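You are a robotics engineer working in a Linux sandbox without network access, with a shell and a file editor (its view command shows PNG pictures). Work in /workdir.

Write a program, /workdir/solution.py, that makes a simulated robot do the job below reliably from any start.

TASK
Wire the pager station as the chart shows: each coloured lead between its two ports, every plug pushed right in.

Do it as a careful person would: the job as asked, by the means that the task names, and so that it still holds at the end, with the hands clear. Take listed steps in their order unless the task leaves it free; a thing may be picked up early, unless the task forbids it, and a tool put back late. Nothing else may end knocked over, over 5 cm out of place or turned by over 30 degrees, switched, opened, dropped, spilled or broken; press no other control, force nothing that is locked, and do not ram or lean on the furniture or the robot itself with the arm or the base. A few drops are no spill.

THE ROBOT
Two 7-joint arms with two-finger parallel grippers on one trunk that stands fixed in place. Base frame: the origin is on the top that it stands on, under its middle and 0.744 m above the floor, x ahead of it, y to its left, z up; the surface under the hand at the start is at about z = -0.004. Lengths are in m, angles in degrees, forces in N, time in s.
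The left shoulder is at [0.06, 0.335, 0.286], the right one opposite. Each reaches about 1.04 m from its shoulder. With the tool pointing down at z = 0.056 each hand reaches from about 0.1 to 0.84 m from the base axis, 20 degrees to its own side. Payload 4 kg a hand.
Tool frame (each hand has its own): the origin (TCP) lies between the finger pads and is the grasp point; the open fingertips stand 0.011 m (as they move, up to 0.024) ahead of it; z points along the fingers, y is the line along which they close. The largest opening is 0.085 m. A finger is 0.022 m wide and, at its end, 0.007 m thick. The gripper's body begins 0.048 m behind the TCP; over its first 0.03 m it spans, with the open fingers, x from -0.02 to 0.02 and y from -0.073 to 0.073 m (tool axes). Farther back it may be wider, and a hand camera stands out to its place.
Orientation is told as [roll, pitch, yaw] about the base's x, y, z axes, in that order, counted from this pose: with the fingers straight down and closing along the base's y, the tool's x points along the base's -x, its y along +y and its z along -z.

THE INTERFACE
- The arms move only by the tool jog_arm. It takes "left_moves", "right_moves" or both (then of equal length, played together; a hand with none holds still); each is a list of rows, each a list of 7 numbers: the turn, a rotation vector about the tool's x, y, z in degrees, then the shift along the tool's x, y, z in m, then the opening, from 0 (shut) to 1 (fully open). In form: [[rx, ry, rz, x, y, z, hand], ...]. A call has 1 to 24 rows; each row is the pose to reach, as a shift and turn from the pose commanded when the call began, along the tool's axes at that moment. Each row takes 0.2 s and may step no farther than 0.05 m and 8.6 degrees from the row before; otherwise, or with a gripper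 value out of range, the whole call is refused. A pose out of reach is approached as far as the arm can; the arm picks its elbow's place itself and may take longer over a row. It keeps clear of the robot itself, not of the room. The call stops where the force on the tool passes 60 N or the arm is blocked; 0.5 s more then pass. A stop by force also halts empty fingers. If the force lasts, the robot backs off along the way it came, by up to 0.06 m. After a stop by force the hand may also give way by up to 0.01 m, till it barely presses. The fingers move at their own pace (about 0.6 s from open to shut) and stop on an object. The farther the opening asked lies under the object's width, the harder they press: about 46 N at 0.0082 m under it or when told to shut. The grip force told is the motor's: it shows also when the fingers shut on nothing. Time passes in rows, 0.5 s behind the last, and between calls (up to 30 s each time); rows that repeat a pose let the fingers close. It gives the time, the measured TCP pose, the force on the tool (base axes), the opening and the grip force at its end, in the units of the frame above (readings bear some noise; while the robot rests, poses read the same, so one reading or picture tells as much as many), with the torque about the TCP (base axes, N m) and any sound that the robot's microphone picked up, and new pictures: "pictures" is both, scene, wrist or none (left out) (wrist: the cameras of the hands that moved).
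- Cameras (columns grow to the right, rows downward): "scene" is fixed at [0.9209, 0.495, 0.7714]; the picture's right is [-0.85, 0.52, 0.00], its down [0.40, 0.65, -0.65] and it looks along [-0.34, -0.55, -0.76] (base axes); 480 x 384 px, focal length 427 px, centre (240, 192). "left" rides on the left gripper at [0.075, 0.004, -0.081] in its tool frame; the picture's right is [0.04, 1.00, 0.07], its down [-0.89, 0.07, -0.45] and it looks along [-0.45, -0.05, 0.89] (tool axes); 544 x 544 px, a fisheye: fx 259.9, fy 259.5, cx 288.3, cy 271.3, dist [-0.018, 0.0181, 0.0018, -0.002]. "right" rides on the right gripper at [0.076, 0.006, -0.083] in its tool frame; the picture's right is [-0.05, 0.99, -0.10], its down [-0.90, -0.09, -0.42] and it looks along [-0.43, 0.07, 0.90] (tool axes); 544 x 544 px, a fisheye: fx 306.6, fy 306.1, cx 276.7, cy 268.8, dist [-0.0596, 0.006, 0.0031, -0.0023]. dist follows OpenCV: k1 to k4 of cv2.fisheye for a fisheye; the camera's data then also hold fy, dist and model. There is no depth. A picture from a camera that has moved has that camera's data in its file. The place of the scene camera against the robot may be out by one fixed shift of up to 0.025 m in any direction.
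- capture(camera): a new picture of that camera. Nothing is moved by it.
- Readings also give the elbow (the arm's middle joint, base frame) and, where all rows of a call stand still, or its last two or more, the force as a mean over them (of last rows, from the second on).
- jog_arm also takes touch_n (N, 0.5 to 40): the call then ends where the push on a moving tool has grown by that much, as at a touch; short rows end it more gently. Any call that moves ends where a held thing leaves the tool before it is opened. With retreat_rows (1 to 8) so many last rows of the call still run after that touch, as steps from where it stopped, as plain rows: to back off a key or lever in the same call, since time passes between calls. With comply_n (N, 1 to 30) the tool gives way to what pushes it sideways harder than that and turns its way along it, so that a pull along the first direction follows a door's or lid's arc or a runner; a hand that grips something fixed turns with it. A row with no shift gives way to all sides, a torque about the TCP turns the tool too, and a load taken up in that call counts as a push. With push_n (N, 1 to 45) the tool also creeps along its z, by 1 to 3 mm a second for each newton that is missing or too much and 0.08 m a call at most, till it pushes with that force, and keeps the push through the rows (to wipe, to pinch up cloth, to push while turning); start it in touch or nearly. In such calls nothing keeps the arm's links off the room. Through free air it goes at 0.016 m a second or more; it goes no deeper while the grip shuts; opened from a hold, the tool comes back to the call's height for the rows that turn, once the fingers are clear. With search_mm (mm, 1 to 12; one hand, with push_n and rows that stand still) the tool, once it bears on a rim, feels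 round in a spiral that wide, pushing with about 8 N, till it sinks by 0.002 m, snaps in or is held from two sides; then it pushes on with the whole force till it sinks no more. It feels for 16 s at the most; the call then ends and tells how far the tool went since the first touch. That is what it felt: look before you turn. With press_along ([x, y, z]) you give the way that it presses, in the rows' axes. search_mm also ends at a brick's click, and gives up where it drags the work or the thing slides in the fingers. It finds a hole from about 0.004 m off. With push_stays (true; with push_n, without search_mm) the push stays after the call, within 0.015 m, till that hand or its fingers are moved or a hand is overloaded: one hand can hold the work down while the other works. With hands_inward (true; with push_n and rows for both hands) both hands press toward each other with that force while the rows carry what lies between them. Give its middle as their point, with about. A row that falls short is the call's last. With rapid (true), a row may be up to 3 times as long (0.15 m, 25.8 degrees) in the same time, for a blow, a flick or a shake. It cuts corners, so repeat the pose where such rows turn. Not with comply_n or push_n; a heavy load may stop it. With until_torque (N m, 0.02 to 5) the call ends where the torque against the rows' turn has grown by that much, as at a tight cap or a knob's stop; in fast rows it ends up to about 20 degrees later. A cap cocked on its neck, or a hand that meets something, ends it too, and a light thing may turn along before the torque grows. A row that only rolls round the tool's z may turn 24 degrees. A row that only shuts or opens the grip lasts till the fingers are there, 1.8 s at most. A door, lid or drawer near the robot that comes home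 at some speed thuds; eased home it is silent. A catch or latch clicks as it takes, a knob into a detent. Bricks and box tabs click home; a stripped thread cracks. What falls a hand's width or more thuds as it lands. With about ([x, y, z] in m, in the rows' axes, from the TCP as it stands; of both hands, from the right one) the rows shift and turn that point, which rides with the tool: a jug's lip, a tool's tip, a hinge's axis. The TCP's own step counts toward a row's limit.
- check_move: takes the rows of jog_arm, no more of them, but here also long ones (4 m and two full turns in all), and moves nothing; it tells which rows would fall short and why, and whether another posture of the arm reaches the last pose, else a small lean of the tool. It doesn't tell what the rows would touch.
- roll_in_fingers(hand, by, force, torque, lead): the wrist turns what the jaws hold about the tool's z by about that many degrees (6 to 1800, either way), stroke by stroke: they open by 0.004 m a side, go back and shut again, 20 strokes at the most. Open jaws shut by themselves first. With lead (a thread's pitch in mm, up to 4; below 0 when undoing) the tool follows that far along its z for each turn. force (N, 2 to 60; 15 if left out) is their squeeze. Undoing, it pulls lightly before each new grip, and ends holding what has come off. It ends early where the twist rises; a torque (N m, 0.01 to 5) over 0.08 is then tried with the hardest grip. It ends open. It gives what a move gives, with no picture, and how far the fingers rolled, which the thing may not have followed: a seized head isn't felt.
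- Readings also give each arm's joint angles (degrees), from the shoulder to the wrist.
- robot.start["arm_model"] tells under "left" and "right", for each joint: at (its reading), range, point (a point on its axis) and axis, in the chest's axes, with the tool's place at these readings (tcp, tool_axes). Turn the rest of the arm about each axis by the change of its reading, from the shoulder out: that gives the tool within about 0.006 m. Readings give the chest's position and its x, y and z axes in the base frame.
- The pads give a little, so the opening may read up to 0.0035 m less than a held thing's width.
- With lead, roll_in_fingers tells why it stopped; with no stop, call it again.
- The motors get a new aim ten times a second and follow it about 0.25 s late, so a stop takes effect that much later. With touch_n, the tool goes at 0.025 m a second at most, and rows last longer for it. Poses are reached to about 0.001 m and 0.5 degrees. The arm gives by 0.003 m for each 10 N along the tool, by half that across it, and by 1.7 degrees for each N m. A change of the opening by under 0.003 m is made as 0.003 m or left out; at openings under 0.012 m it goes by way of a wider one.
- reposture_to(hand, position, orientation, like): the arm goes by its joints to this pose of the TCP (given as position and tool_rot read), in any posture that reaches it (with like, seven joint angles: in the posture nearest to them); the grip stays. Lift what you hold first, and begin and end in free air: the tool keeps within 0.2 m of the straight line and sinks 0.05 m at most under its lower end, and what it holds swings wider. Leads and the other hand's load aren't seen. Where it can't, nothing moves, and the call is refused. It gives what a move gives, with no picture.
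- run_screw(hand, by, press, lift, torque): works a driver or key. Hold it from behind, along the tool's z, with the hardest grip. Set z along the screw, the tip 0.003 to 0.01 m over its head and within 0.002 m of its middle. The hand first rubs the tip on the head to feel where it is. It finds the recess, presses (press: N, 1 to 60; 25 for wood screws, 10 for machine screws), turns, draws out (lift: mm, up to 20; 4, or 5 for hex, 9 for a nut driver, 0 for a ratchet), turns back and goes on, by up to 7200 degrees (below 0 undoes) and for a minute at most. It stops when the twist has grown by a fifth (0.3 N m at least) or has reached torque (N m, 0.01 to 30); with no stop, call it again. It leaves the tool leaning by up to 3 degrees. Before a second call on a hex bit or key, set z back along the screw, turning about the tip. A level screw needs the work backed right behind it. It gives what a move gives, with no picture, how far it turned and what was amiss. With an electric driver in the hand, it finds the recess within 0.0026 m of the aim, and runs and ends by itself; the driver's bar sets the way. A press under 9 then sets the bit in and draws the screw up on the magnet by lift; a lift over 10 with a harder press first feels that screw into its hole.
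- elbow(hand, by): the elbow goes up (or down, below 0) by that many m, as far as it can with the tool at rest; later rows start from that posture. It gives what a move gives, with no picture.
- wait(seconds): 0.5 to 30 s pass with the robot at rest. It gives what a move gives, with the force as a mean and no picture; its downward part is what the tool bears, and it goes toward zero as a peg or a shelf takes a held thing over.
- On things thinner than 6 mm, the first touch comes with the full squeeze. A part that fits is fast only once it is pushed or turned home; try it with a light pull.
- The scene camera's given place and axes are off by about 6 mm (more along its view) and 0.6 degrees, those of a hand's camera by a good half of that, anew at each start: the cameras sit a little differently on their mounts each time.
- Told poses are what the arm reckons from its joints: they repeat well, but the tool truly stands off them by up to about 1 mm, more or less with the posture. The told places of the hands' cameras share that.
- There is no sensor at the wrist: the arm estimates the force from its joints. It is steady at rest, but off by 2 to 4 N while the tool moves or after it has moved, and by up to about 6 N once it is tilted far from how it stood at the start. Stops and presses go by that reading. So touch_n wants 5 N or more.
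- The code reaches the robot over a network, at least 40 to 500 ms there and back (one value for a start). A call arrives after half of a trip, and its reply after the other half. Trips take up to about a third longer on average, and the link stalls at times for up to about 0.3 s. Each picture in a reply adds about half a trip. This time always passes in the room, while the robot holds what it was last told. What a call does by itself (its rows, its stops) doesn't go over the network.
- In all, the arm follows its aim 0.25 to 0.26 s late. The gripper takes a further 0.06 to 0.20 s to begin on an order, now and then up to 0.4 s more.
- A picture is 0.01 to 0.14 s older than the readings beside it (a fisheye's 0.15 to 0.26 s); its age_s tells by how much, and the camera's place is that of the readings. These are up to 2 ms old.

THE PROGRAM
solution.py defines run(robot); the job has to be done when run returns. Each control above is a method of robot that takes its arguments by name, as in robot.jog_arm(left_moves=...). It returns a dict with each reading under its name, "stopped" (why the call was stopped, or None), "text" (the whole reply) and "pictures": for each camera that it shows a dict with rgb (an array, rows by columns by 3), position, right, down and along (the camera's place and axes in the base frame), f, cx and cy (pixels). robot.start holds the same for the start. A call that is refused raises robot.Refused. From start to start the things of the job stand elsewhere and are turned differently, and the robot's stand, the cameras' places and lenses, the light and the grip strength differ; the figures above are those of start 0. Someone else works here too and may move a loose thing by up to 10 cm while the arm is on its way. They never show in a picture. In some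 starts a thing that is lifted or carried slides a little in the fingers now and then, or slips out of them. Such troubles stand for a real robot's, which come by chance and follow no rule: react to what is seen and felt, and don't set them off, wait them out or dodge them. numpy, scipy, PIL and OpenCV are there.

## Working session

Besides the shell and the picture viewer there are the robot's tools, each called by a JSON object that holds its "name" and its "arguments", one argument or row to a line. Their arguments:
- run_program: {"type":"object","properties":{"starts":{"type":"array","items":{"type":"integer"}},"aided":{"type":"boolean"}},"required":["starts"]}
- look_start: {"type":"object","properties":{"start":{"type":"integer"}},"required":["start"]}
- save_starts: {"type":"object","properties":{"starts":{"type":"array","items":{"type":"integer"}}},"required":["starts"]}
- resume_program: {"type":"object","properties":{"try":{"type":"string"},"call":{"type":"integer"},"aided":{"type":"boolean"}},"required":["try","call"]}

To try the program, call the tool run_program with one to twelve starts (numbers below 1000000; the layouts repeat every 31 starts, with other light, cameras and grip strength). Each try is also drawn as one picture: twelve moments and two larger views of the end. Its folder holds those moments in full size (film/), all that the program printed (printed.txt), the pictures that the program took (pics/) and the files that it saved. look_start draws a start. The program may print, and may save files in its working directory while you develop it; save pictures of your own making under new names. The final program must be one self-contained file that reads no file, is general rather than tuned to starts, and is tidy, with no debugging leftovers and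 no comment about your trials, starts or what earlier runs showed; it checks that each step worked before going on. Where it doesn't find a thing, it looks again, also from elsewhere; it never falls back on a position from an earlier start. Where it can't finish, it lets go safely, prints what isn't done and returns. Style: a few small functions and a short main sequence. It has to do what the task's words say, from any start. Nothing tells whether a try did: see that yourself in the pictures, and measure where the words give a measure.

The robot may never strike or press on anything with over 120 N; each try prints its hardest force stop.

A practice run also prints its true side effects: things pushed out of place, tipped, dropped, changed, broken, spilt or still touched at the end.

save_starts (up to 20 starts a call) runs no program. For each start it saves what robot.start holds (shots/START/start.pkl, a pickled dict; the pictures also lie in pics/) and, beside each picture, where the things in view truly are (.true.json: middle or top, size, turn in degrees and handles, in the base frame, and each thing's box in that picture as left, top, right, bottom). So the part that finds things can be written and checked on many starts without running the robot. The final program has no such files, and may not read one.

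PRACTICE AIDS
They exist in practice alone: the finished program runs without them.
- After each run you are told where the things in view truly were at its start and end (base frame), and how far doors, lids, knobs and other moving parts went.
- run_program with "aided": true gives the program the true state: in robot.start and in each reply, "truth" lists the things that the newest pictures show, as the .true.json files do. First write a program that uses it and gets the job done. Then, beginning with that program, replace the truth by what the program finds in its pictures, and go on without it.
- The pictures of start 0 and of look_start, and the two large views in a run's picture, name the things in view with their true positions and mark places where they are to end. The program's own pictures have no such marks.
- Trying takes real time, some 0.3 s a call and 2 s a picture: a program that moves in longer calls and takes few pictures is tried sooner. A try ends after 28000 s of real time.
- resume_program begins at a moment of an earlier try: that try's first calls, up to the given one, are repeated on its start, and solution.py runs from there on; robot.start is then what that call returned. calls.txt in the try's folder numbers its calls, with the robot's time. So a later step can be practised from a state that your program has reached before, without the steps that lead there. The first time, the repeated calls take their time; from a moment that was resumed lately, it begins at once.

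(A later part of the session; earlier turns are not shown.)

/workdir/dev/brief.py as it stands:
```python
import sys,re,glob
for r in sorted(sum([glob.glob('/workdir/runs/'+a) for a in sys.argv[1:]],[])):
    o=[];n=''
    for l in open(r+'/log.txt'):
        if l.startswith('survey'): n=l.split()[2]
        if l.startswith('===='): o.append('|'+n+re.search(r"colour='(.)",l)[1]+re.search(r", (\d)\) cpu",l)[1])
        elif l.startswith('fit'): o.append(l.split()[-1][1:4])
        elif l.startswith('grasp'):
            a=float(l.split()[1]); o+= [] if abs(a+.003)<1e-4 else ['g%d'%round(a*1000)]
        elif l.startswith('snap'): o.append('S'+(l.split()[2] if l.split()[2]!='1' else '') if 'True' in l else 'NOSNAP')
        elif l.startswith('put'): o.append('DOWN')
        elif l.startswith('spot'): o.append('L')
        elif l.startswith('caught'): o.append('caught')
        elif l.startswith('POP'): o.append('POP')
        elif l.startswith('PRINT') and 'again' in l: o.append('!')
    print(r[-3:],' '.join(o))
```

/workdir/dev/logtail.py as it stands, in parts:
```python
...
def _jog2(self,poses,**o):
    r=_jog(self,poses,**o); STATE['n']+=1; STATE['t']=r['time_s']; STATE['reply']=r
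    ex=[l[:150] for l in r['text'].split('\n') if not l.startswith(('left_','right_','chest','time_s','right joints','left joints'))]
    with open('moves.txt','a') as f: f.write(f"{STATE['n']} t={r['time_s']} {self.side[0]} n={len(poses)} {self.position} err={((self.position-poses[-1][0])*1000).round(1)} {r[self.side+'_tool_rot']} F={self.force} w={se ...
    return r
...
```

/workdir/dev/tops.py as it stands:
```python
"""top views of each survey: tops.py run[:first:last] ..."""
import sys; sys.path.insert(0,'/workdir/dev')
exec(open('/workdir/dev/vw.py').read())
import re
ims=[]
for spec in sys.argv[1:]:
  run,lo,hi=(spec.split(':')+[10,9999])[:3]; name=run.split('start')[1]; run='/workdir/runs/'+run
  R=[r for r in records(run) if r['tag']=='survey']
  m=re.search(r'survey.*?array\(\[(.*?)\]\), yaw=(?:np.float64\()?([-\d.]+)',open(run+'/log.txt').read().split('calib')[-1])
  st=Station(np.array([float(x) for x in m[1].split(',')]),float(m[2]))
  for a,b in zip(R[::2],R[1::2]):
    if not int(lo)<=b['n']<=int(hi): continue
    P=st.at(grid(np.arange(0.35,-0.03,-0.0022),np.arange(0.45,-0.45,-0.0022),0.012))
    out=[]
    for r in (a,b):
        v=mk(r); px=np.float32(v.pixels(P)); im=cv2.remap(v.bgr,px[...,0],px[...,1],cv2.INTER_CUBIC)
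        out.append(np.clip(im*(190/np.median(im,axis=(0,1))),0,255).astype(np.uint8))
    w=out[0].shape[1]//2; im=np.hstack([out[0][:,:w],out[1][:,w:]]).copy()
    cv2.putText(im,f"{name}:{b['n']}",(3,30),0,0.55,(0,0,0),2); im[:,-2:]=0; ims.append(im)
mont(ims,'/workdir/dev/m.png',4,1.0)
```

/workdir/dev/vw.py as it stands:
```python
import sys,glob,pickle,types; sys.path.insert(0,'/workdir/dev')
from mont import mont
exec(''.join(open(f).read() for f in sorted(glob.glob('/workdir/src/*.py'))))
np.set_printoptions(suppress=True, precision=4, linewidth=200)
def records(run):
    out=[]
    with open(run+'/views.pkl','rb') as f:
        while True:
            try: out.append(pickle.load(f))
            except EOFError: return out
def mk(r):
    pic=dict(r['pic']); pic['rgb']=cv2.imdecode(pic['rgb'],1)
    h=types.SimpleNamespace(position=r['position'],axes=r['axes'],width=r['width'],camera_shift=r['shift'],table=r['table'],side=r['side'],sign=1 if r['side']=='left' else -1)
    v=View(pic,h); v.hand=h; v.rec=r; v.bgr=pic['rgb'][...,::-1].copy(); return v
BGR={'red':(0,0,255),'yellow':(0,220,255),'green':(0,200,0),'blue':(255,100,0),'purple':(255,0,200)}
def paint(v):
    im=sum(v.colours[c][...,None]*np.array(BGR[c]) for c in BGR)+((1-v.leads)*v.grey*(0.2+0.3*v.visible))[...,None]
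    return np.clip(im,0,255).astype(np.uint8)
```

{"name": "run_program", "arguments": {
  "starts": [134,135,136,137,138,139,140,141,142,143,144,145]
}}

```text
start 134: the program ran to its end; ended at 1008 s after 429 calls; force stops 0; side effects: none; picture: runs/029_start134/film.png
truly, at the start (base frame, m): blue station lead middle [0.594, -0.309, 0.022]; blue station plug middle [0.692, -0.304, 0.005], turned 78.0 degrees; blue station plug middle [0.684, -0.343, 0.005], turned -101.0 degrees; green station lead middle [0.48, -0.161, 0.002]; green station plug middle [0.584, -0.216, 0.005], turned -127.0 degrees; green station plug middle [0.561, -0.247, 0.005], turned -125.0 degrees; red station lead middle [0.559, -0.392, 0.003]; red station plug middle [0.674, -0.381, 0.005], turned 83.0 degrees; red station plug middle [0.669, -0.422, 0.005], turned 83.0 degrees; yellow station lead middle [0.647, 0.034, 0.002]; yellow station plug middle [0.763, 0.036, 0.005], turned 78.0 degrees; yellow station plug middle [0.755, -0.004, 0.005], turned 78.0 degrees; purple station lead middle [0.675, 0.144, 0.002]; purple station plug middle [0.789, 0.123, 0.005], turned 66.0 degrees; purple station plug middle [0.773, 0.086, 0.005], turned 67.0 degrees; pager station middle [0.447, 0.031, 0.061], turned 79.0 degrees
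truly, at the end (base frame, m): blue station lead middle [0.555, -0.202, 0.03]; blue station plug middle [0.46, -0.272, 0.034], turned -100.0 degrees; blue station plug middle [0.488, -0.113, 0.033], turned 80.0 degrees; green station lead middle [0.58, -0.127, 0.015]; green station plug middle [0.498, -0.061, 0.033], turned -158.0 degrees; green station plug middle [0.476, -0.183, 0.034], turned 81.0 degrees; red station lead middle [0.621, -0.001, 0.012]; red station plug middle [0.509, -0.01, 0.034], turned -103.0 degrees; red station plug middle [0.521, 0.057, 0.033], turned -108.0 degrees; yellow station lead middle [0.63, 0.092, 0.023]; yellow station plug middle [0.542, 0.176, 0.033], turned -99.0 degrees; yellow station plug middle [0.531, 0.11, 0.033], turned 75.0 degrees; purple station lead middle [0.597, 0.294, 0.014]; purple station plug middle [0.551, 0.228, 0.034], turned 79.0 degrees; purple station plug middle [0.566, 0.312, 0.034], turned 79.0 degrees; pager station middle [0.444, 0.032, 0.061], turned 80.0 degrees
t 1007.5 calls 429 | 95 228.6000 the yellow plug is not properly between the fingers. | 110 256.7000 the yellow plug is not properly between the fingers. | 429 1007.5000 All leads are plugged in.

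start 135: the program ran to its end; ended at 1020 s after 391 calls; force stops 0; side effects: none; picture: runs/029_start135/film.png
truly, at the start (base frame, m): blue station lead middle [0.586, -0.3, 0.009]; blue station plug middle [0.636, -0.291, 0.001], turned 80.0 degrees; blue station plug middle [0.629, -0.329, 0.001], turned 78.0 degrees; green station lead middle [0.541, -0.163, -0.002]; green station plug middle [0.651, -0.12, 0.001], turned 101.0 degrees; green station plug middle [0.658, -0.159, 0.001], turned 101.0 degrees; red station lead middle [0.489, -0.38, -0.002]; red station plug middle [0.604, -0.367, 0.001], turned -92.0 degrees; red station plug middle [0.603, -0.406, 0.001], turned -91.0 degrees; yellow station lead middle [0.613, 0.212, 0.001]; yellow station plug middle [0.718, 0.167, 0.001], turned -121.0 degrees; yellow station plug middle [0.698, 0.133, 0.001], turned -121.0 degrees; purple station lead middle [0.627, 0.239, -0.001]; purple station plug middle [0.736, 0.28, 0.001], turned 99.0 degrees; purple station plug middle [0.743, 0.241, 0.001], turned 99.0 degrees; pager station middle [0.39, -0.014, 0.058], turned 80.0 degrees
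truly, at the end (base frame, m): blue station lead middle [0.461, -0.264, 0.04]; blue station plug middle [0.436, -0.162, 0.03], turned -100.0 degrees; blue station plug middle [0.408, -0.325, 0.03], turned -99.0 degrees; green station lead middle [0.532, -0.184, 0.011]; green station plug middle [0.445, -0.109, 0.03], turned -100.0 degrees; green station plug middle [0.423, -0.234, 0.03], turned -100.0 degrees; red station lead middle [0.56, -0.058, 0.006]; red station plug middle [0.456, -0.056, 0.03], turned 81.0 degrees; red station plug middle [0.468, 0.013, 0.03], turned -100.0 degrees; yellow station lead middle [0.577, 0.134, 0.021]; yellow station plug middle [0.477, 0.067, 0.03], turned -97.0 degrees; yellow station plug middle [0.488, 0.135, 0.03], turned 79.0 degrees; purple station lead middle [0.525, 0.171, 0.011]; purple station plug middle [0.512, 0.274, 0.03], turned -103.0 degrees; purple station plug middle [0.498, 0.189, 0.03], turned 81.0 degrees; pager station middle [0.39, -0.013, 0.058], turned 80.0 degrees
t 1019.7 calls 391 | 391 1019.7000 All leads are plugged in.

start 136: the program ran to its end; ended at 907 s after 377 calls; force stops 0; side effects: none; picture: runs/029_start136/film.png
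truly, at the start (base frame, m): blue station lead middle [0.526, -0.104, 0.001]; blue station plug middle [0.638, -0.07, 0.004], turned 97.0 degrees; blue station plug middle [0.642, -0.11, 0.004], turned 96.0 degrees; green station lead middle [0.603, -0.112, 0.002]; green station plug middle [0.705, -0.059, 0.003], turned -67.0 degrees; green station plug middle [0.721, -0.095, 0.003], turned -66.0 degrees; red station lead middle [0.685, -0.342, 0.001]; red station plug middle [0.751, -0.247, 0.004], turned 132.0 degrees; red station plug middle [0.779, -0.277, 0.004], turned 132.0 degrees; yellow station lead middle [0.516, 0.167, 0.001]; yellow station plug middle [0.623, 0.209, 0.004], turned -77.0 degrees; yellow station plug middle [0.632, 0.171, 0.004], turned -76.0 degrees; purple station lead middle [0.508, 0.352, 0.001]; purple station plug middle [0.612, 0.396, 0.004], turned -78.0 degrees; purple station plug middle [0.62, 0.357, 0.004], turned -87.0 degrees; pager station middle [0.433, 0.006, 0.059], turned 93.0 degrees
truly, at the end (base frame, m): blue station lead middle [0.598, -0.198, 0.015]; blue station plug middle [0.503, -0.122, 0.032], turned -86.0 degrees; blue station plug middle [0.512, -0.28, 0.032], turned -87.0 degrees; green station lead middle [0.598, -0.132, 0.011]; green station plug middle [0.501, -0.071, 0.032], turned 93.0 degrees; green station plug middle [0.507, -0.192, 0.032], turned 95.0 degrees; red station lead middle [0.6, -0.011, 0.009]; red station plug middle [0.5, -0.02, 0.032], turned -89.0 degrees; red station plug middle [0.497, 0.047, 0.032], turned 92.0 degrees; yellow station lead middle [0.593, 0.119, 0.011]; yellow station plug middle [0.491, 0.165, 0.032], turned -100.0 degrees; yellow station plug middle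 [0.494, 0.099, 0.031], turned 96.0 degrees; purple station lead middle [0.525, 0.289, 0.01]; purple station plug middle [0.488, 0.217, 0.032], turned -86.0 degrees; purple station plug middle [0.483, 0.299, 0.032], turned 90.0 degrees; pager station middle [0.429, 0.006, 0.058], turned 93.0 degrees
t 907.2 calls 377 | 377 907.2000 All leads are plugged in.

start 137: the program ran to its end; ended at 1081 s after 374 calls; force stops 1, the hardest at 60 N; side effects: none; picture: runs/029_start137/film.png
truly, at the start (base frame, m): blue station lead middle [0.514, -0.226, -0.005]; blue station plug middle [0.632, -0.228, -0.001], turned -163.0 degrees; blue station plug middle [0.621, -0.28, -0.004], turned 79.0 degrees; green station lead middle [0.595, -0.253, -0.006]; green station plug middle [0.707, -0.216, -0.004], turned 98.0 degrees; green station plug middle [0.712, -0.256, -0.004], turned 98.0 degrees; red station lead middle [0.573, -0.42, 0.002]; red station plug middle [0.632, -0.38, -0.004], turned -92.0 degrees; red station plug middle [0.63, -0.42, -0.004], turned -92.0 degrees; yellow station lead middle [0.615, 0.135, 0.002]; yellow station plug middle [0.715, 0.094, -0.004], turned 52.0 degrees; yellow station plug middle [0.692, 0.064, -0.004], turned -128.0 degrees; purple station lead middle [0.673, 0.262, -0.006]; purple station plug middle [0.773, 0.207, -0.004], turned -127.0 degrees; purple station plug middle [0.749, 0.175, -0.004], turned -127.0 degrees; pager station middle [0.434, -0.027, 0.051], turned 78.0 degrees
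truly, at the end (base frame, m): blue station lead middle [0.512, -0.28, 0.002]; blue station plug middle [0.471, -0.168, 0.024], turned 94.0 degrees; blue station plug middle [0.439, -0.323, 0.024], turned -103.0 degrees; green station lead middle [0.541, -0.22, 0.005]; green station plug middle [0.481, -0.118, 0.024], turned -102.0 degrees; green station plug middle [0.457, -0.236, 0.024], turned 75.0 degrees; red station lead middle [0.561, -0.024, 0.016]; red station plug middle [0.494, -0.068, 0.024], turned 79.0 degrees; red station plug middle [0.507, -0.003, 0.024], turned 82.0 degrees; yellow station lead middle [0.625, 0.074, 0.016]; yellow station plug middle [0.517, 0.048, 0.024], turned 82.0 degrees; yellow station plug middle [0.531, 0.112, 0.024], turned 79.0 degrees; purple station lead middle [0.658, 0.2, 0.014]; purple station plug middle [0.541, 0.164, 0.024], turned -99.0 degrees; purple station plug middle [0.557, 0.244, 0.024], turned 77.0 degrees; pager station middle [0.432, -0.026, 0.051], turned 78.0 degrees
t 1080.7 calls 374 | 374 1080.7000 All leads are plugged in.

start 138: the program ran to its end; ended at 1040 s after 400 calls; force stops 0; side effects: none; picture: runs/029_start138/film.png
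truly, at the start (base frame, m): blue station lead middle [0.583, -0.161, 0.002]; blue station plug middle [0.696, -0.128, 0.004], turned 124.0 degrees; blue station plug middle [0.7, -0.169, 0.004], turned 99.0 degrees; green station lead middle [0.665, -0.148, 0.001]; green station plug middle [0.757, -0.072, 0.003], turned -61.0 degrees; green station plug middle [0.776, -0.107, 0.003], turned -61.0 degrees; red station lead middle [0.62, -0.29, 0.002]; red station plug middle [0.731, -0.255, 0.003], turned 97.0 degrees; red station plug middle [0.735, -0.295, 0.003], turned 97.0 degrees; yellow station lead middle [0.562, 0.149, 0.001]; yellow station plug middle [0.646, 0.229, 0.004], turned -56.0 degrees; yellow station plug middle [0.668, 0.197, 0.003], turned -55.0 degrees; purple station lead middle [0.618, 0.283, 0.001]; purple station plug middle [0.711, 0.354, 0.004], turned 115.0 degrees; purple station plug middle [0.728, 0.317, 0.003], turned 115.0 degrees; pager station middle [0.453, -0.008, 0.061], turned 98.0 degrees
truly, at the end (base frame, m): blue station lead middle [0.601, -0.25, 0.025]; blue station plug middle [0.542, -0.135, 0.033], turned -81.0 degrees; blue station plug middle [0.567, -0.3, 0.033], turned -81.0 degrees; green station lead middle [0.584, -0.19, 0.02]; green station plug middle [0.534, -0.081, 0.033], turned -82.0 degrees; green station plug middle [0.553, -0.208, 0.033], turned -81.0 degrees; red station lead middle [0.631, 0.022, 0.013]; red station plug middle [0.528, -0.027, 0.033], turned -82.0 degrees; red station plug middle [0.517, 0.043, 0.033], turned -83.0 degrees; yellow station lead middle [0.603, 0.131, 0.014]; yellow station plug middle [0.498, 0.167, 0.033], turned -85.0 degrees; yellow station plug middle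 [0.509, 0.098, 0.033], turned 102.0 degrees; purple station lead middle [0.539, 0.21, 0.018]; purple station plug middle [0.476, 0.308, 0.033], turned -86.0 degrees; purple station plug middle [0.489, 0.221, 0.033], turned 97.0 degrees; pager station middle [0.45, -0.007, 0.061], turned 99.0 degrees
t 1039.3 calls 400 | 400 1039.3000 All leads are plugged in.

start 139: the program ran to its end; ended at 985 s after 403 calls; force stops 0; side effects: none; picture: runs/029_start139/film.png
truly, at the start (base frame, m): blue station lead middle [0.57, -0.31, 0.0]; blue station plug middle [0.688, -0.306, -0.001], turned 78.0 degrees; blue station plug middle [0.68, -0.345, -0.001], turned 79.0 degrees; green station lead middle [0.619, -0.224, -0.001]; green station plug middle [0.705, -0.219, -0.001], turned 71.0 degrees; green station plug middle [0.692, -0.257, -0.001], turned -109.0 degrees; red station lead middle [0.511, -0.351, -0.003]; red station plug middle [0.623, -0.379, -0.001], turned 64.0 degrees; red station plug middle [0.605, -0.415, -0.001], turned 64.0 degrees; yellow station lead middle [0.647, 0.081, 0.012]; yellow station plug middle [0.745, 0.088, -0.001], turned 73.0 degrees; yellow station plug middle [0.734, 0.05, -0.001], turned -106.0 degrees; purple station lead middle [0.695, 0.274, 0.003]; purple station plug middle [0.805, 0.267, -0.001], turned -106.0 degrees; purple station plug middle [0.795, 0.23, -0.001], turned -109.0 degrees; pager station middle [0.447, -0.041, 0.055], turned 76.0 degrees
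truly, at the end (base frame, m): blue station lead middle [0.501, -0.236, 0.011]; blue station plug middle [0.481, -0.189, 0.028], turned 77.0 degrees; blue station plug middle [0.442, -0.346, 0.028], turned -104.0 degrees; green station lead middle [0.508, -0.197, 0.017]; green station plug middle [0.494, -0.138, 0.028], turned 76.0 degrees; green station plug middle [0.464, -0.258, 0.028], turned 82.0 degrees; red station lead middle [0.613, -0.046, 0.011]; red station plug middle [0.525, -0.021, 0.028], turned -108.0 degrees; red station plug middle [0.509, -0.087, 0.028], turned -104.0 degrees; yellow station lead middle [0.631, 0.022, 0.01]; yellow station plug middle [0.555, 0.096, 0.028], turned 75.0 degrees; yellow station plug middle [0.538, 0.031, 0.028], turned -103.0 degrees; purple station lead middle [0.662, 0.142, 0.016]; purple station plug middle [0.588, 0.23, 0.028], turned 77.0 degrees; purple station plug middle [0.568, 0.148, 0.028], turned -102.0 degrees; pager station middle [0.447, -0.041, 0.055], turned 76.0 degrees
t 985.2 calls 403 | 403 985.2000 All leads are plugged in.

start 140: the program ran to its end; ended at 973 s after 439 calls; force stops 0; side effects: none; picture: runs/029_start140/film.png
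truly, at the start (base frame, m): blue station lead middle [0.613, -0.16, 0.001]; blue station plug middle [0.728, -0.137, 0.003], turned -85.0 degrees; blue station plug middle [0.731, -0.177, 0.003], turned -85.0 degrees; green station lead middle [0.597, -0.019, 0.001]; green station plug middle [0.713, 0.0, 0.003], turned 86.0 degrees; green station plug middle [0.711, -0.041, 0.003], turned 87.0 degrees; red station lead middle [0.592, -0.275, 0.001]; red station plug middle [0.698, -0.229, 0.003], turned 101.0 degrees; red station plug middle [0.706, -0.269, 0.003], turned 101.0 degrees; yellow station lead middle [0.538, 0.225, 0.001]; yellow station plug middle [0.631, 0.294, 0.003], turned 115.0 degrees; yellow station plug middle [0.648, 0.257, 0.003], turned 115.0 degrees; purple station lead middle [0.587, 0.385, 0.001]; purple station plug middle [0.695, 0.423, 0.003], turned -80.0 degrees; purple station plug middle [0.702, 0.385, 0.003], turned -80.0 degrees; pager station middle [0.417, 0.074, 0.059], turned 96.0 degrees
truly, at the end (base frame, m): blue station lead middle [0.534, -0.116, 0.022]; blue station plug middle [0.498, -0.054, 0.032], turned -83.0 degrees; blue station plug middle [0.515, -0.216, 0.032], turned 96.0 degrees; green station lead middle [0.596, -0.052, 0.016]; green station plug middle [0.493, -0.002, 0.032], turned -85.0 degrees; green station plug middle [0.505, -0.126, 0.032], turned 96.0 degrees; red station lead middle [0.585, 0.104, 0.016]; red station plug middle [0.49, 0.051, 0.032], turned -85.0 degrees; red station plug middle [0.483, 0.119, 0.032], turned -85.0 degrees; yellow station lead middle [0.552, 0.158, 0.025]; yellow station plug middle [0.471, 0.24, 0.032], turned -87.0 degrees; yellow station plug middle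 [0.477, 0.173, 0.032], turned 97.0 degrees; purple station lead middle [0.559, 0.328, 0.014]; purple station plug middle [0.457, 0.378, 0.032], turned 162.0 degrees; purple station plug middle [0.465, 0.293, 0.032], turned 97.0 degrees; pager station middle [0.416, 0.074, 0.059], turned 96.0 degrees
t 972.5 calls 439 | 264 569.5000 the green plug is not where it was. | 439 972.5000 All leads are plugged in.

start 141: the program ran to its end; ended at 934 s after 400 calls; force stops 0; side effects: none; picture: runs/029_start141/film.png
truly, at the start (base frame, m): blue station lead middle [0.643, -0.234, 0.0]; blue station plug middle [0.756, -0.196, 0.0], turned 95.0 degrees; blue station plug middle [0.76, -0.236, 0.0], turned 95.0 degrees; green station lead middle [0.526, -0.107, -0.002]; green station plug middle [0.641, -0.132, 0.0], turned 68.0 degrees; green station plug middle [0.626, -0.17, 0.0], turned 68.0 degrees; red station lead middle [0.586, -0.296, -0.002]; red station plug middle [0.703, -0.29, 0.0], turned 81.0 degrees; red station plug middle [0.696, -0.33, 0.0], turned 81.0 degrees; yellow station lead middle [0.524, 0.18, -0.003]; yellow station plug middle [0.638, 0.196, 0.0], turned -92.0 degrees; yellow station plug middle [0.637, 0.157, 0.0], turned -92.0 degrees; purple station lead middle [0.624, 0.282, -0.003]; purple station plug middle [0.738, 0.26, 0.0], turned -108.0 degrees; purple station plug middle [0.725, 0.222, 0.0], turned -109.0 degrees; pager station middle [0.435, -0.036, 0.059], turned 95.0 degrees
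truly, at the end (base frame, m): blue station lead middle [0.617, -0.246, 0.014]; blue station plug middle [0.517, -0.17, 0.03], turned -86.0 degrees; blue station plug middle [0.532, -0.337, 0.03], turned -85.0 degrees; green station lead middle [0.627, -0.165, 0.007]; green station plug middle [0.524, -0.243, 0.03], turned -86.0 degrees; green station plug middle [0.512, -0.115, 0.03], turned -85.0 degrees; red station lead middle [0.617, -0.018, 0.009]; red station plug middle [0.51, -0.061, 0.03], turned -85.0 degrees; red station plug middle [0.503, 0.01, 0.03], turned -87.0 degrees; yellow station lead middle [0.52, 0.108, 0.007]; yellow station plug middle [0.499, 0.065, 0.03], turned -84.0 degrees; yellow station plug middle [0.493, 0.135, 0.031], turned 93.0 degrees; purple station lead middle [0.53, 0.275, 0.008]; purple station plug middle [0.48, 0.278, 0.031], turned -87.0 degrees; purple station plug middle [0.488, 0.191, 0.03], turned 96.0 degrees; pager station middle [0.434, -0.036, 0.058], turned 95.0 degrees
t 934.3 calls 400 | 400 934.3000 All leads are plugged in.

start 142: the program ran to its end; ended at 988 s after 377 calls; force stops 0; side effects: none; picture: runs/029_start142/film.png
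truly, at the start (base frame, m): blue station lead middle [0.624, -0.181, 0.0]; blue station plug middle [0.739, -0.148, 0.0], turned 91.0 degrees; blue station plug middle [0.74, -0.19, -0.001], turned 91.0 degrees; green station lead middle [0.536, -0.144, -0.003]; green station plug middle [0.641, -0.089, 0.0], turned 107.0 degrees; green station plug middle [0.653, -0.128, 0.0], turned 107.0 degrees; red station lead middle [0.573, -0.24, -0.003]; red station plug middle [0.689, -0.229, -0.001], turned 83.0 degrees; red station plug middle [0.684, -0.27, 0.0], turned 83.0 degrees; yellow station lead middle [0.561, 0.309, -0.003]; yellow station plug middle [0.67, 0.269, 0.0], turned 61.0 degrees; yellow station plug middle [0.65, 0.234, 0.0], turned 60.0 degrees; purple station lead middle [0.641, 0.399, 0.009]; purple station plug middle [0.753, 0.395, -0.001], turned -95.0 degrees; purple station plug middle [0.749, 0.355, -0.001], turned -95.0 degrees; pager station middle [0.442, 0.094, 0.058], turned 88.0 degrees
truly, at the end (base frame, m): blue station lead middle [0.567, -0.102, 0.016]; blue station plug middle [0.503, -0.047, 0.029], turned -92.0 degrees; blue station plug middle [0.497, -0.215, 0.029], turned -92.0 degrees; green station lead middle [0.609, -0.054, 0.021]; green station plug middle [0.5, -0.121, 0.029], turned -92.0 degrees; green station plug middle [0.504, 0.006, 0.029], turned -88.0 degrees; red station lead middle [0.62, 0.093, 0.009]; red station plug middle [0.508, 0.06, 0.029], turned -92.0 degrees; red station plug middle [0.511, 0.131, 0.029], turned -93.0 degrees; yellow station lead middle [0.613, 0.258, 0.013]; yellow station plug middle [0.513, 0.187, 0.029], turned 91.0 degrees; yellow station plug middle [0.515, 0.256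, 0.03], turned -90.0 degrees; purple station lead middle [0.598, 0.311, 0.014]; purple station plug middle [0.52, 0.398, 0.029], turned 88.0 degrees; purple station plug middle [0.517, 0.312, 0.029], turned -90.0 degrees; pager station middle [0.436, 0.094, 0.057], turned 88.0 degrees
t 987.7 calls 377 | 377 987.7000 All leads are plugged in.

start 143: the program ran to its end; ended at 1010 s after 389 calls; force stops 0; side effects: none; picture: runs/029_start143/film.png
truly, at the start (base frame, m): blue station lead middle [0.612, -0.268, -0.005]; blue station plug middle [0.725, -0.237, -0.004], turned -85.0 degrees; blue station plug middle [0.729, -0.277, -0.004], turned -85.0 degrees; green station lead middle [0.555, -0.084, -0.006]; green station plug middle [0.662, -0.13, -0.003], turned -120.0 degrees; green station plug middle [0.642, -0.164, -0.004], turned -120.0 degrees; red station lead middle [0.614, -0.34, -0.005]; red station plug middle [0.725, -0.322, -0.003], turned 85.0 degrees; red station plug middle [0.722, -0.36, -0.004], turned -95.0 degrees; yellow station lead middle [0.475, 0.159, -0.006]; yellow station plug middle [0.59, 0.143, -0.003], turned 72.0 degrees; yellow station plug middle [0.578, 0.105, -0.003], turned 72.0 degrees; purple station lead middle [0.516, 0.247, -0.006]; purple station plug middle [0.614, 0.31, -0.003], turned 112.0 degrees; purple station plug middle [0.629, 0.272, -0.003], turned 111.0 degrees; pager station middle [0.415, -0.049, 0.054], turned 94.0 degrees
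truly, at the end (base frame, m): blue station lead middle [0.569, -0.251, 0.011]; blue station plug middle [0.492, -0.182, 0.026], turned 93.0 degrees; blue station plug middle [0.502, -0.345, 0.026], turned -86.0 degrees; green station lead middle [0.603, -0.185, 0.01]; green station plug middle [0.496, -0.254, 0.026], turned -85.0 degrees; green station plug middle [0.488, -0.129, 0.026], turned 93.0 degrees; red station lead middle [0.566, -0.001, 0.014]; red station plug middle [0.483, -0.007, 0.026], turned 94.0 degrees; red station plug middle [0.487, -0.076, 0.025], turned 99.0 degrees; yellow station lead middle [0.584, 0.102, 0.01]; yellow station plug middle [0.479, 0.047, 0.026], turned 93.0 degrees; yellow station plug middle [0.475, 0.115, 0.026], turned -85.0 degrees; purple station lead middle [0.507, 0.155, 0.011]; purple station plug middle [0.466, 0.255, 0.026], turned -89.0 degrees; purple station plug middle [0.472, 0.169, 0.026], turned 92.0 degrees; pager station middle [0.414, -0.05, 0.053], turned 94.0 degrees
t 1009.4 calls 389 | 389 1009.4000 All leads are plugged in.

start 144: the program ran to its end; ended at 948 s after 371 calls; force stops 0; side effects: none; picture: runs/029_start144/film.png
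truly, at the start (base frame, m): blue station lead middle [0.543, -0.266, -0.001]; blue station plug middle [0.661, -0.269, 0.001], turned 75.0 degrees; blue station plug middle [0.651, -0.308, 0.001], turned 76.0 degrees; green station lead middle [0.607, -0.103, 0.016]; green station plug middle [0.706, -0.08, 0.001], turned 90.0 degrees; green station plug middle [0.706, -0.12, 0.001], turned -89.0 degrees; red station lead middle [0.522, -0.345, -0.001]; red station plug middle [0.638, -0.341, 0.001], turned 78.0 degrees; red station plug middle [0.63, -0.382, 0.001], turned 79.0 degrees; yellow station lead middle [0.648, 0.168, -0.001]; yellow station plug middle [0.76, 0.139, 0.001], turned 63.0 degrees; yellow station plug middle [0.741, 0.103, 0.001], turned 63.0 degrees; purple station lead middle [0.658, 0.257, 0.0]; purple station plug middle [0.769, 0.288, 0.001], turned 93.0 degrees; purple station plug middle [0.771, 0.247, 0.001], turned 93.0 degrees; pager station middle [0.446, 0.074, 0.057], turned 73.0 degrees
truly, at the end (base frame, m): blue station lead middle [0.483, -0.157, 0.021]; blue station plug middle [0.473, -0.074, 0.03], turned 73.0 degrees; blue station plug middle [0.426, -0.227, 0.03], turned -107.0 degrees; green station lead middle [0.572, -0.117, 0.021]; green station plug middle [0.488, -0.025, 0.03], turned -107.0 degrees; green station plug middle [0.452, -0.142, 0.029], turned 74.0 degrees; red station lead middle [0.617, 0.018, 0.009]; red station plug middle [0.505, 0.024, 0.03], turned -107.0 degrees; red station plug middle [0.524, 0.089, 0.029], turned -108.0 degrees; yellow station lead middle [0.649, 0.156, 0.012]; yellow station plug middle [0.559, 0.204, 0.03], turned 74.0 degrees; yellow station plug middle [0.54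, 0.14, 0.03], turned -106.0 degrees; purple station lead middle [0.653, 0.231, 0.013]; purple station plug middle [0.599, 0.334, 0.029], turned -108.0 degrees; purple station plug middle [0.574, 0.254, 0.03], turned -106.0 degrees; pager station middle [0.446, 0.074, 0.057], turned 73.0 degrees
t 947.5 calls 371 | 371 947.5000 All leads are plugged in.

start 145: the program ran to its end; ended at 851 s after 361 calls; force stops 0; side effects: none; picture: runs/029_start145/film.png
truly, at the start (base frame, m): blue station lead middle [0.603, -0.269, 0.027]; blue station plug middle [0.682, -0.267, 0.003], turned -96.0 degrees; blue station plug middle [0.679, -0.308, 0.003], turned -102.0 degrees; green station lead middle [0.551, -0.128, 0.0]; green station plug middle [0.667, -0.109, 0.003], turned -88.0 degrees; green station plug middle [0.668, -0.149, 0.003], turned -88.0 degrees; red station lead middle [0.547, -0.339, 0.001]; red station plug middle [0.663, -0.34, 0.003], turned -100.0 degrees; red station plug middle [0.656, -0.38, 0.003], turned -100.0 degrees; yellow station lead middle [0.552, 0.227, 0.001]; yellow station plug middle [0.656, 0.174, 0.003], turned 52.0 degrees; yellow station plug middle [0.631, 0.142, 0.003], turned 52.0 degrees; purple station lead middle [0.624, 0.285, 0.0]; purple station plug middle [0.74, 0.271, 0.003], turned 71.0 degrees; purple station plug middle [0.727, 0.233, 0.003], turned 71.0 degrees; pager station middle [0.408, -0.035, 0.061], turned 84.0 degrees
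truly, at the end (base frame, m): blue station lead middle [0.549, -0.266, 0.011]; blue station plug middle [0.463, -0.183, 0.033], turned 82.0 degrees; blue station plug middle [0.445, -0.35, 0.033], turned 84.0 degrees; green station lead middle [0.513, -0.218, 0.019]; green station plug middle [0.469, -0.129, 0.033], turned 85.0 degrees; green station plug middle [0.455, -0.257, 0.033], turned -97.0 degrees; red station lead middle [0.504, -0.073, 0.008]; red station plug middle [0.477, -0.075, 0.033], turned 83.0 degrees; red station plug middle [0.485, -0.004, 0.032], turned -95.0 degrees; yellow station lead middle [0.602, 0.098, 0.013]; yellow station plug middle [0.491, 0.051, 0.033], turned -99.0 degrees; yellow station plug middle [0.498, 0.121, 0.033], turned -96.0 degrees; purple station lead middle [0.53, 0.221, 0.009]; purple station plug middle [0.504, 0.176, 0.033], turned 83.0 degrees; purple station plug middle [0.514, 0.264, 0.033], turned -95.0 degrees; pager station middle [0.407, -0.036, 0.061], turned 84.0 degrees
t 851.4 calls 361 | 361 851.4000 All leads are plugged in.
```

```bash
cd /workdir && python3 dev/brief.py '029*'; grep -n -i -E "stopped" runs/029_start137/moves.txt | grep -v "changed by as much" | cut -c1-420; for r in runs/02[6-9]*; do grep -H -E "thud|left the tool" $r/moves.txt | sed 's/moves.txt//' | cut -c6-90; done
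```

```text
134 |31y6 .73 L DOWN |59y6 .79 S |86y7 .75 g-21 ! |101y7 .74 g-25 ! DOWN |123y7 .82 S |150g1 .84 caught .50 g-5 L S |195g3 .82 S4 |225b0 .85 L S |257b2 .83 S |284p8 .74 L DOWN |309p9 .77 S |337p8 .80 S |365r4 .83 L S |399r5 .85 S
135 |27g3 .81 L S |63g1 .80 S |91y7 .81 L S |124y6 .79 S |151p9 .80 L S |182p8 .81 S |209r4 .82 L S |244r5 .78 S |274b0 .74 g13 L DOWN |298b0 .68 g-17 DOWN |317b0 .79 g5 DOWN |336b0 .75 S |363b2 .81 S
136 |31g3 .80 L S |66g1 .78 S |94y7 .78 L S |126y6 .82 S |153b2 .79 caught .43 g-5 L S7 |207b0 .73 S |234p9 .85 caught .72 g-5 L S5 |283p8 .83 S |312r4 .79 L S |345r5 .78 S
137 |32y7 .74 L S |65y6 .80 S5 |97b2 .75 g-7 caught .49 g-5 L S10 |154b0 .84 S |181p9 .77 L S |213p8 .76 S5 |244r4 .81 L S |278r5 .78 S6 |312g3 .85 L S |345g1 .84 S
138 |32g3 .82 L DOWN |56g3 .83 S |88g1 .81 S |116y7 .75 L S |147y6 .75 S6 |179b2 .74 caught .56 g-5 L S6 |231b0 .78 S |260r4 .76 caught .58 g-5 L S |310r5 .86 S |338p9 .74 L S5 |373p8 .75 S
139 |31y7 .73 L DOWN |55y7 .69 S5 |87y6 .77 S |114p9 .75 L DOWN |139p9 .70 S |166p8 .69 S |193r4 .69 L S |230r5 .61 S |258g1 .76 L S |290g3 .76 g-21 DOWN |310g3 .79 S |337b0 .76 L S |370b2 .77 S6
140 |31b0 .80 L S |63b2 .81 S5 |96y7 .72 L S |127y6 .71 S |154g3 .82 L NOSNAP |233g3 .80 S |260g1 .26 ! |269g1 .54 g-27 DOWN |288g1 .77 S |316r4 .83 L S |350r5 .84 S |379p9 .75 L S |411p8 .83 S
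141 |31p8 .73 L S |63p9 .77 S |93g3 .82 caught .48 g-5 L S |138g1 .82 S5 |169y7 .83 caught .59 g-5 L S |217y6 .79 S5 |250r4 .81 L S |282r5 .83 S |312b2 .75 L S7 |351b0 .72 DOWN |373b0 .82 S
142 |32p9 .81 L S |65p8 .83 S |93g1 .81 caught .66 g-5 L S |140g3 .78 S |169y7 .80 caught .76 g-5 L S5 |218y6 .80 S |245r4 .82 L S |277r5 .80 S |305b0 .80 L S |338b2 .80 S13
143 |31g3 .82 L S |62g1 .84 S |90y7 .75 caught .71 g-5 L S |139y6 .76 S |168p9 .83 caught .73 g-5 L S |214p8 .82 S |241b2 .78 L S7 |283b0 .83 S6 |315r4 .85 L S14 |361r5 .85 S
144 |33p9 .77 L DOWN |56g3 .82 L S |95g1 .81 S |123p9 .79 S5 |156p8 .79 S |183y6 .80 L S |216y7 .84 S |244b0 .79 L S |277b2 .79 S |304r4 .81 L S5 |343r5 .82 S
145 |31g3 .76 L S5 |68g1 .77 S |97y7 .61 caught .70 g-5 L S |145y6 .61 S |172p9 .69 L S |205p8 .69 S |233b2 .71 L S |268b0 .76 S |295r4 .85 L S |329r5 .82 S
57:57 t=181.1 l n=3 [0.5366 0.1086 0.0446] err=[-27.8   6.    2.3] [-0.1, -1.8, 167.4] F=[-0.4  1.  -1.2] w=0.0104 J=[ 34  48  17  87 -16  49   1] {'push_n': 23, 'search_mm': 7, 'about': [-0.01698758176681563, -0.0, 0.020413841182926325], 'press_along': [-0.9974234662732175, 0.005892527100801546, 0.07149620305922585]} ['the left tool went since the first touch: [-0.0071, 0.0016, 0.0007]', 'heard: snap', 'stopped in r
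85:85 t=265.1 l n=3 [0.5266 0.0438 0.0427] err=[-23.2   5.5   1.3] [0.4, 0.2, 167.7] F=[-0.6  1.  -1.1] w=0.0104 J=[ 40  49  16  85 -16  48  -7] {'push_n': 23, 'search_mm': 7, 'about': [-0.01688084595758428, 0.0, 0.019198962211874414], 'press_along': [-0.9991183960780827, -0.002979229340679952, 0.04187546788866728]} ['the left tool went since the first touch: [-0.0043, 0.0005, 0.0004]', 'stopped in row 3 (left hand):
137:137 t=402.3 r n=3 [ 0.484 -0.172  0.044] err=[-21.3   4.5   3.2] [-0.7, -0.3, 167.3] F=[-0.8  0.6 -1.8] w=0.0109 J=[  3  43 -26 104  27  39 -57] {'push_n': 23, 'search_mm': 7, 'about': [-0.02124252586232141, 0.0, 0.018142550788851658], 'press_along': [-0.9989611225053239, -0.004269838178818728, 0.04537008050279254]} ['the right tool went since the first touch: [-0.0062, 0.001, 0.0013]', 'stopped in row 3 (right h
173:173 t=486.6 r n=3 [ 0.4453 -0.3244  0.0429] err=[-25.3   5.    0.8] [0.0, -0.2, 168.2] F=[ 1.6 -0.2 -3.8] w=0.0099 J=[-19  39 -28 117  33  33 -44] {'push_n': 23, 'search_mm': 7, 'about': [-0.01735451812436606, 0.0, 0.01972998960508688], 'press_along': [-0.9990311558272829, 0.005616509346809856, 0.043648648423071285]} ['the right tool went since the first touch: [-0.0107, 0.0023, 0.0007]', 'heard: snap', 'stopped 
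205:205 t=594.3 l n=3 [0.5591 0.2434 0.0462] err=[-29.2   5.1   2.5] [0.1, -3.7, 168.1] F=[ 0.7  0.6 -0.9] w=0.0104 J=[ 20  47  18  89 -16  50  16] {'push_n': 23, 'search_mm': 7, 'about': [-0.016750174446976025, 0.0, 0.0219211037783519], 'press_along': [-0.9929648278794977, 0.0005505345660217342, 0.11840839288636518]} ['the left tool went since the first touch: [-0.0082, 0.0005, 0.0012]', 'heard: snap', 'stopped in r
232:232 t=680.7 l n=3 [0.547  0.1621 0.0425] err=[-23.1   5.1   1. ] [0.4, -0.3, 168.8] F=[-0.4  0.4 -0.2] w=0.0099 J=[ 27  46  14  92 -15  45   5] {'push_n': 23, 'search_mm': 7, 'about': [-0.01725377415320911, 0.0, 0.019154998457240262], 'press_along': [-0.9989611676925302, -0.0046551861963670255, 0.04533116680445987]} ['the left tool went since the first touch: [-0.0033, 0.001, 0.0]', 'stopped in row 3 (left hand):
240:240 t=693.4 r n=6 [0.4684 0.0555 0.0803] err=[  7.1  30.9 -90. ] [-20.8, 0.2, 168.4] F=[1.5 0.7 0.8] w=0.0 J=[ 15  45 -32  98  20  26 -64]  ['stops so far: 1, the hardest at 60 N', 'stopped in row 3 (right hand): the force on the tool passed its limit at 60 N (the readings are from after the stop); the commanded pose is now the me']
270:270 t=794.8 r n=3 [ 0.4961 -0.07    0.0413] err=[-25.9   3.9  -1.4] [-0.8, -0.4, 167.9] F=[-1.3  2.1 -0.8] w=0.0099 J=[  9  51 -36  92  36  48 -72] {'push_n': 23, 'search_mm': 7, 'about': [-0.017185958809711153, 0.0, 0.019900676500277558], 'press_along': [-0.999261686880495, -0.0013006836803945065, 0.03839777799183917]} ['the right tool went since the first touch: [-0.0091, 0.001, -0.0026]', 'heard: snap', 'stops
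299:299 t=876.6 r n=3 [ 0.5135 -0.0052  0.0433] err=[-22.7   4.5   0.2] [-0.3, -1.6, 168.2] F=[ 1.2  1.6 -3.5] w=0.0104 J=[ 17  56 -35  79  33  56 -70] {'push_n': 23, 'search_mm': 7, 'about': [-0.017112696903161584, 0.0, 0.020059888527837983], 'press_along': [-0.9988796960623488, 0.004596665313317582, 0.04709801972893007]} ['the right tool went since the first touch: [-0.0033, 0.0013, -0.0002]', 'stops so far: 1, the
337:337 t=986.5 r n=3 [ 0.4852 -0.1196  0.0415] err=[-26.8   5.7  -1.1] [-0.3, -0.5, 167.9] F=[ 0.   1.9 -2.2] w=0.0099 J=[  2  50 -40  99  41  47 -72] {'push_n': 23, 'search_mm': 7, 'about': [-0.016844823141755175, 0.0, 0.01982942994958911], 'press_along': [-0.9990482205304831, 4.587758683471613e-05, 0.043619387319431976]} ['the right tool went since the first touch: [-0.0131, 0.0026, -0.0018]', 'heard: snap', 'stop
366:366 t=1063.4 r n=3 [ 0.4607 -0.2376  0.0435] err=[-26.8   5.2   2. ] [-0.4, 0.2, 167.9] F=[ 1.6  2.4 -2.3] w=0.0104 J=[-14  44 -40 112  44  40 -66] {'push_n': 23, 'search_mm': 7, 'about': [-0.017255182521915168, -0.0, 0.019689708839338172], 'press_along': [-0.9991225167092085, -0.0007920413348942035, 0.0418756405942816]} ['the right tool went since the first touch: [-0.009, 0.0016, 0.0012]', 'heard: snap', 'stops
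027_start123/:621 t=1480.0 l n=8 [0.4529 0.2021 0.0418] err=[-1.1 -0.3  5.9] [-0.2, 0
027_start123/:686 t=1628.1 r n=6 [ 0.5602 -0.1528  0.2809] err=[-1.   0.   0.1] [0.1,
028_start124/:377 t=874.4 l n=13 [0.5358 0.2772 0.2945] err=[ 0.2  0.2 -0.3] [0.0, 4.
028_start154/:255 t=663.0 r n=18 [ 0.6113 -0.2839  0.248 ] err=[ 3.4 -3.4 14.7] [-0.1
029_start140/:178 t=450.6 r n=3 [0.5278 0.0019 0.052 ] err=[-0.1  0.1  0.3] [0.3, -8.
```

```bash
cd /workdir && python3 dev/tops.py 029_start134:425:430 029_start140:435:440 029_start137:370:375 029_start142:373:378
```

```text
(no output)
```

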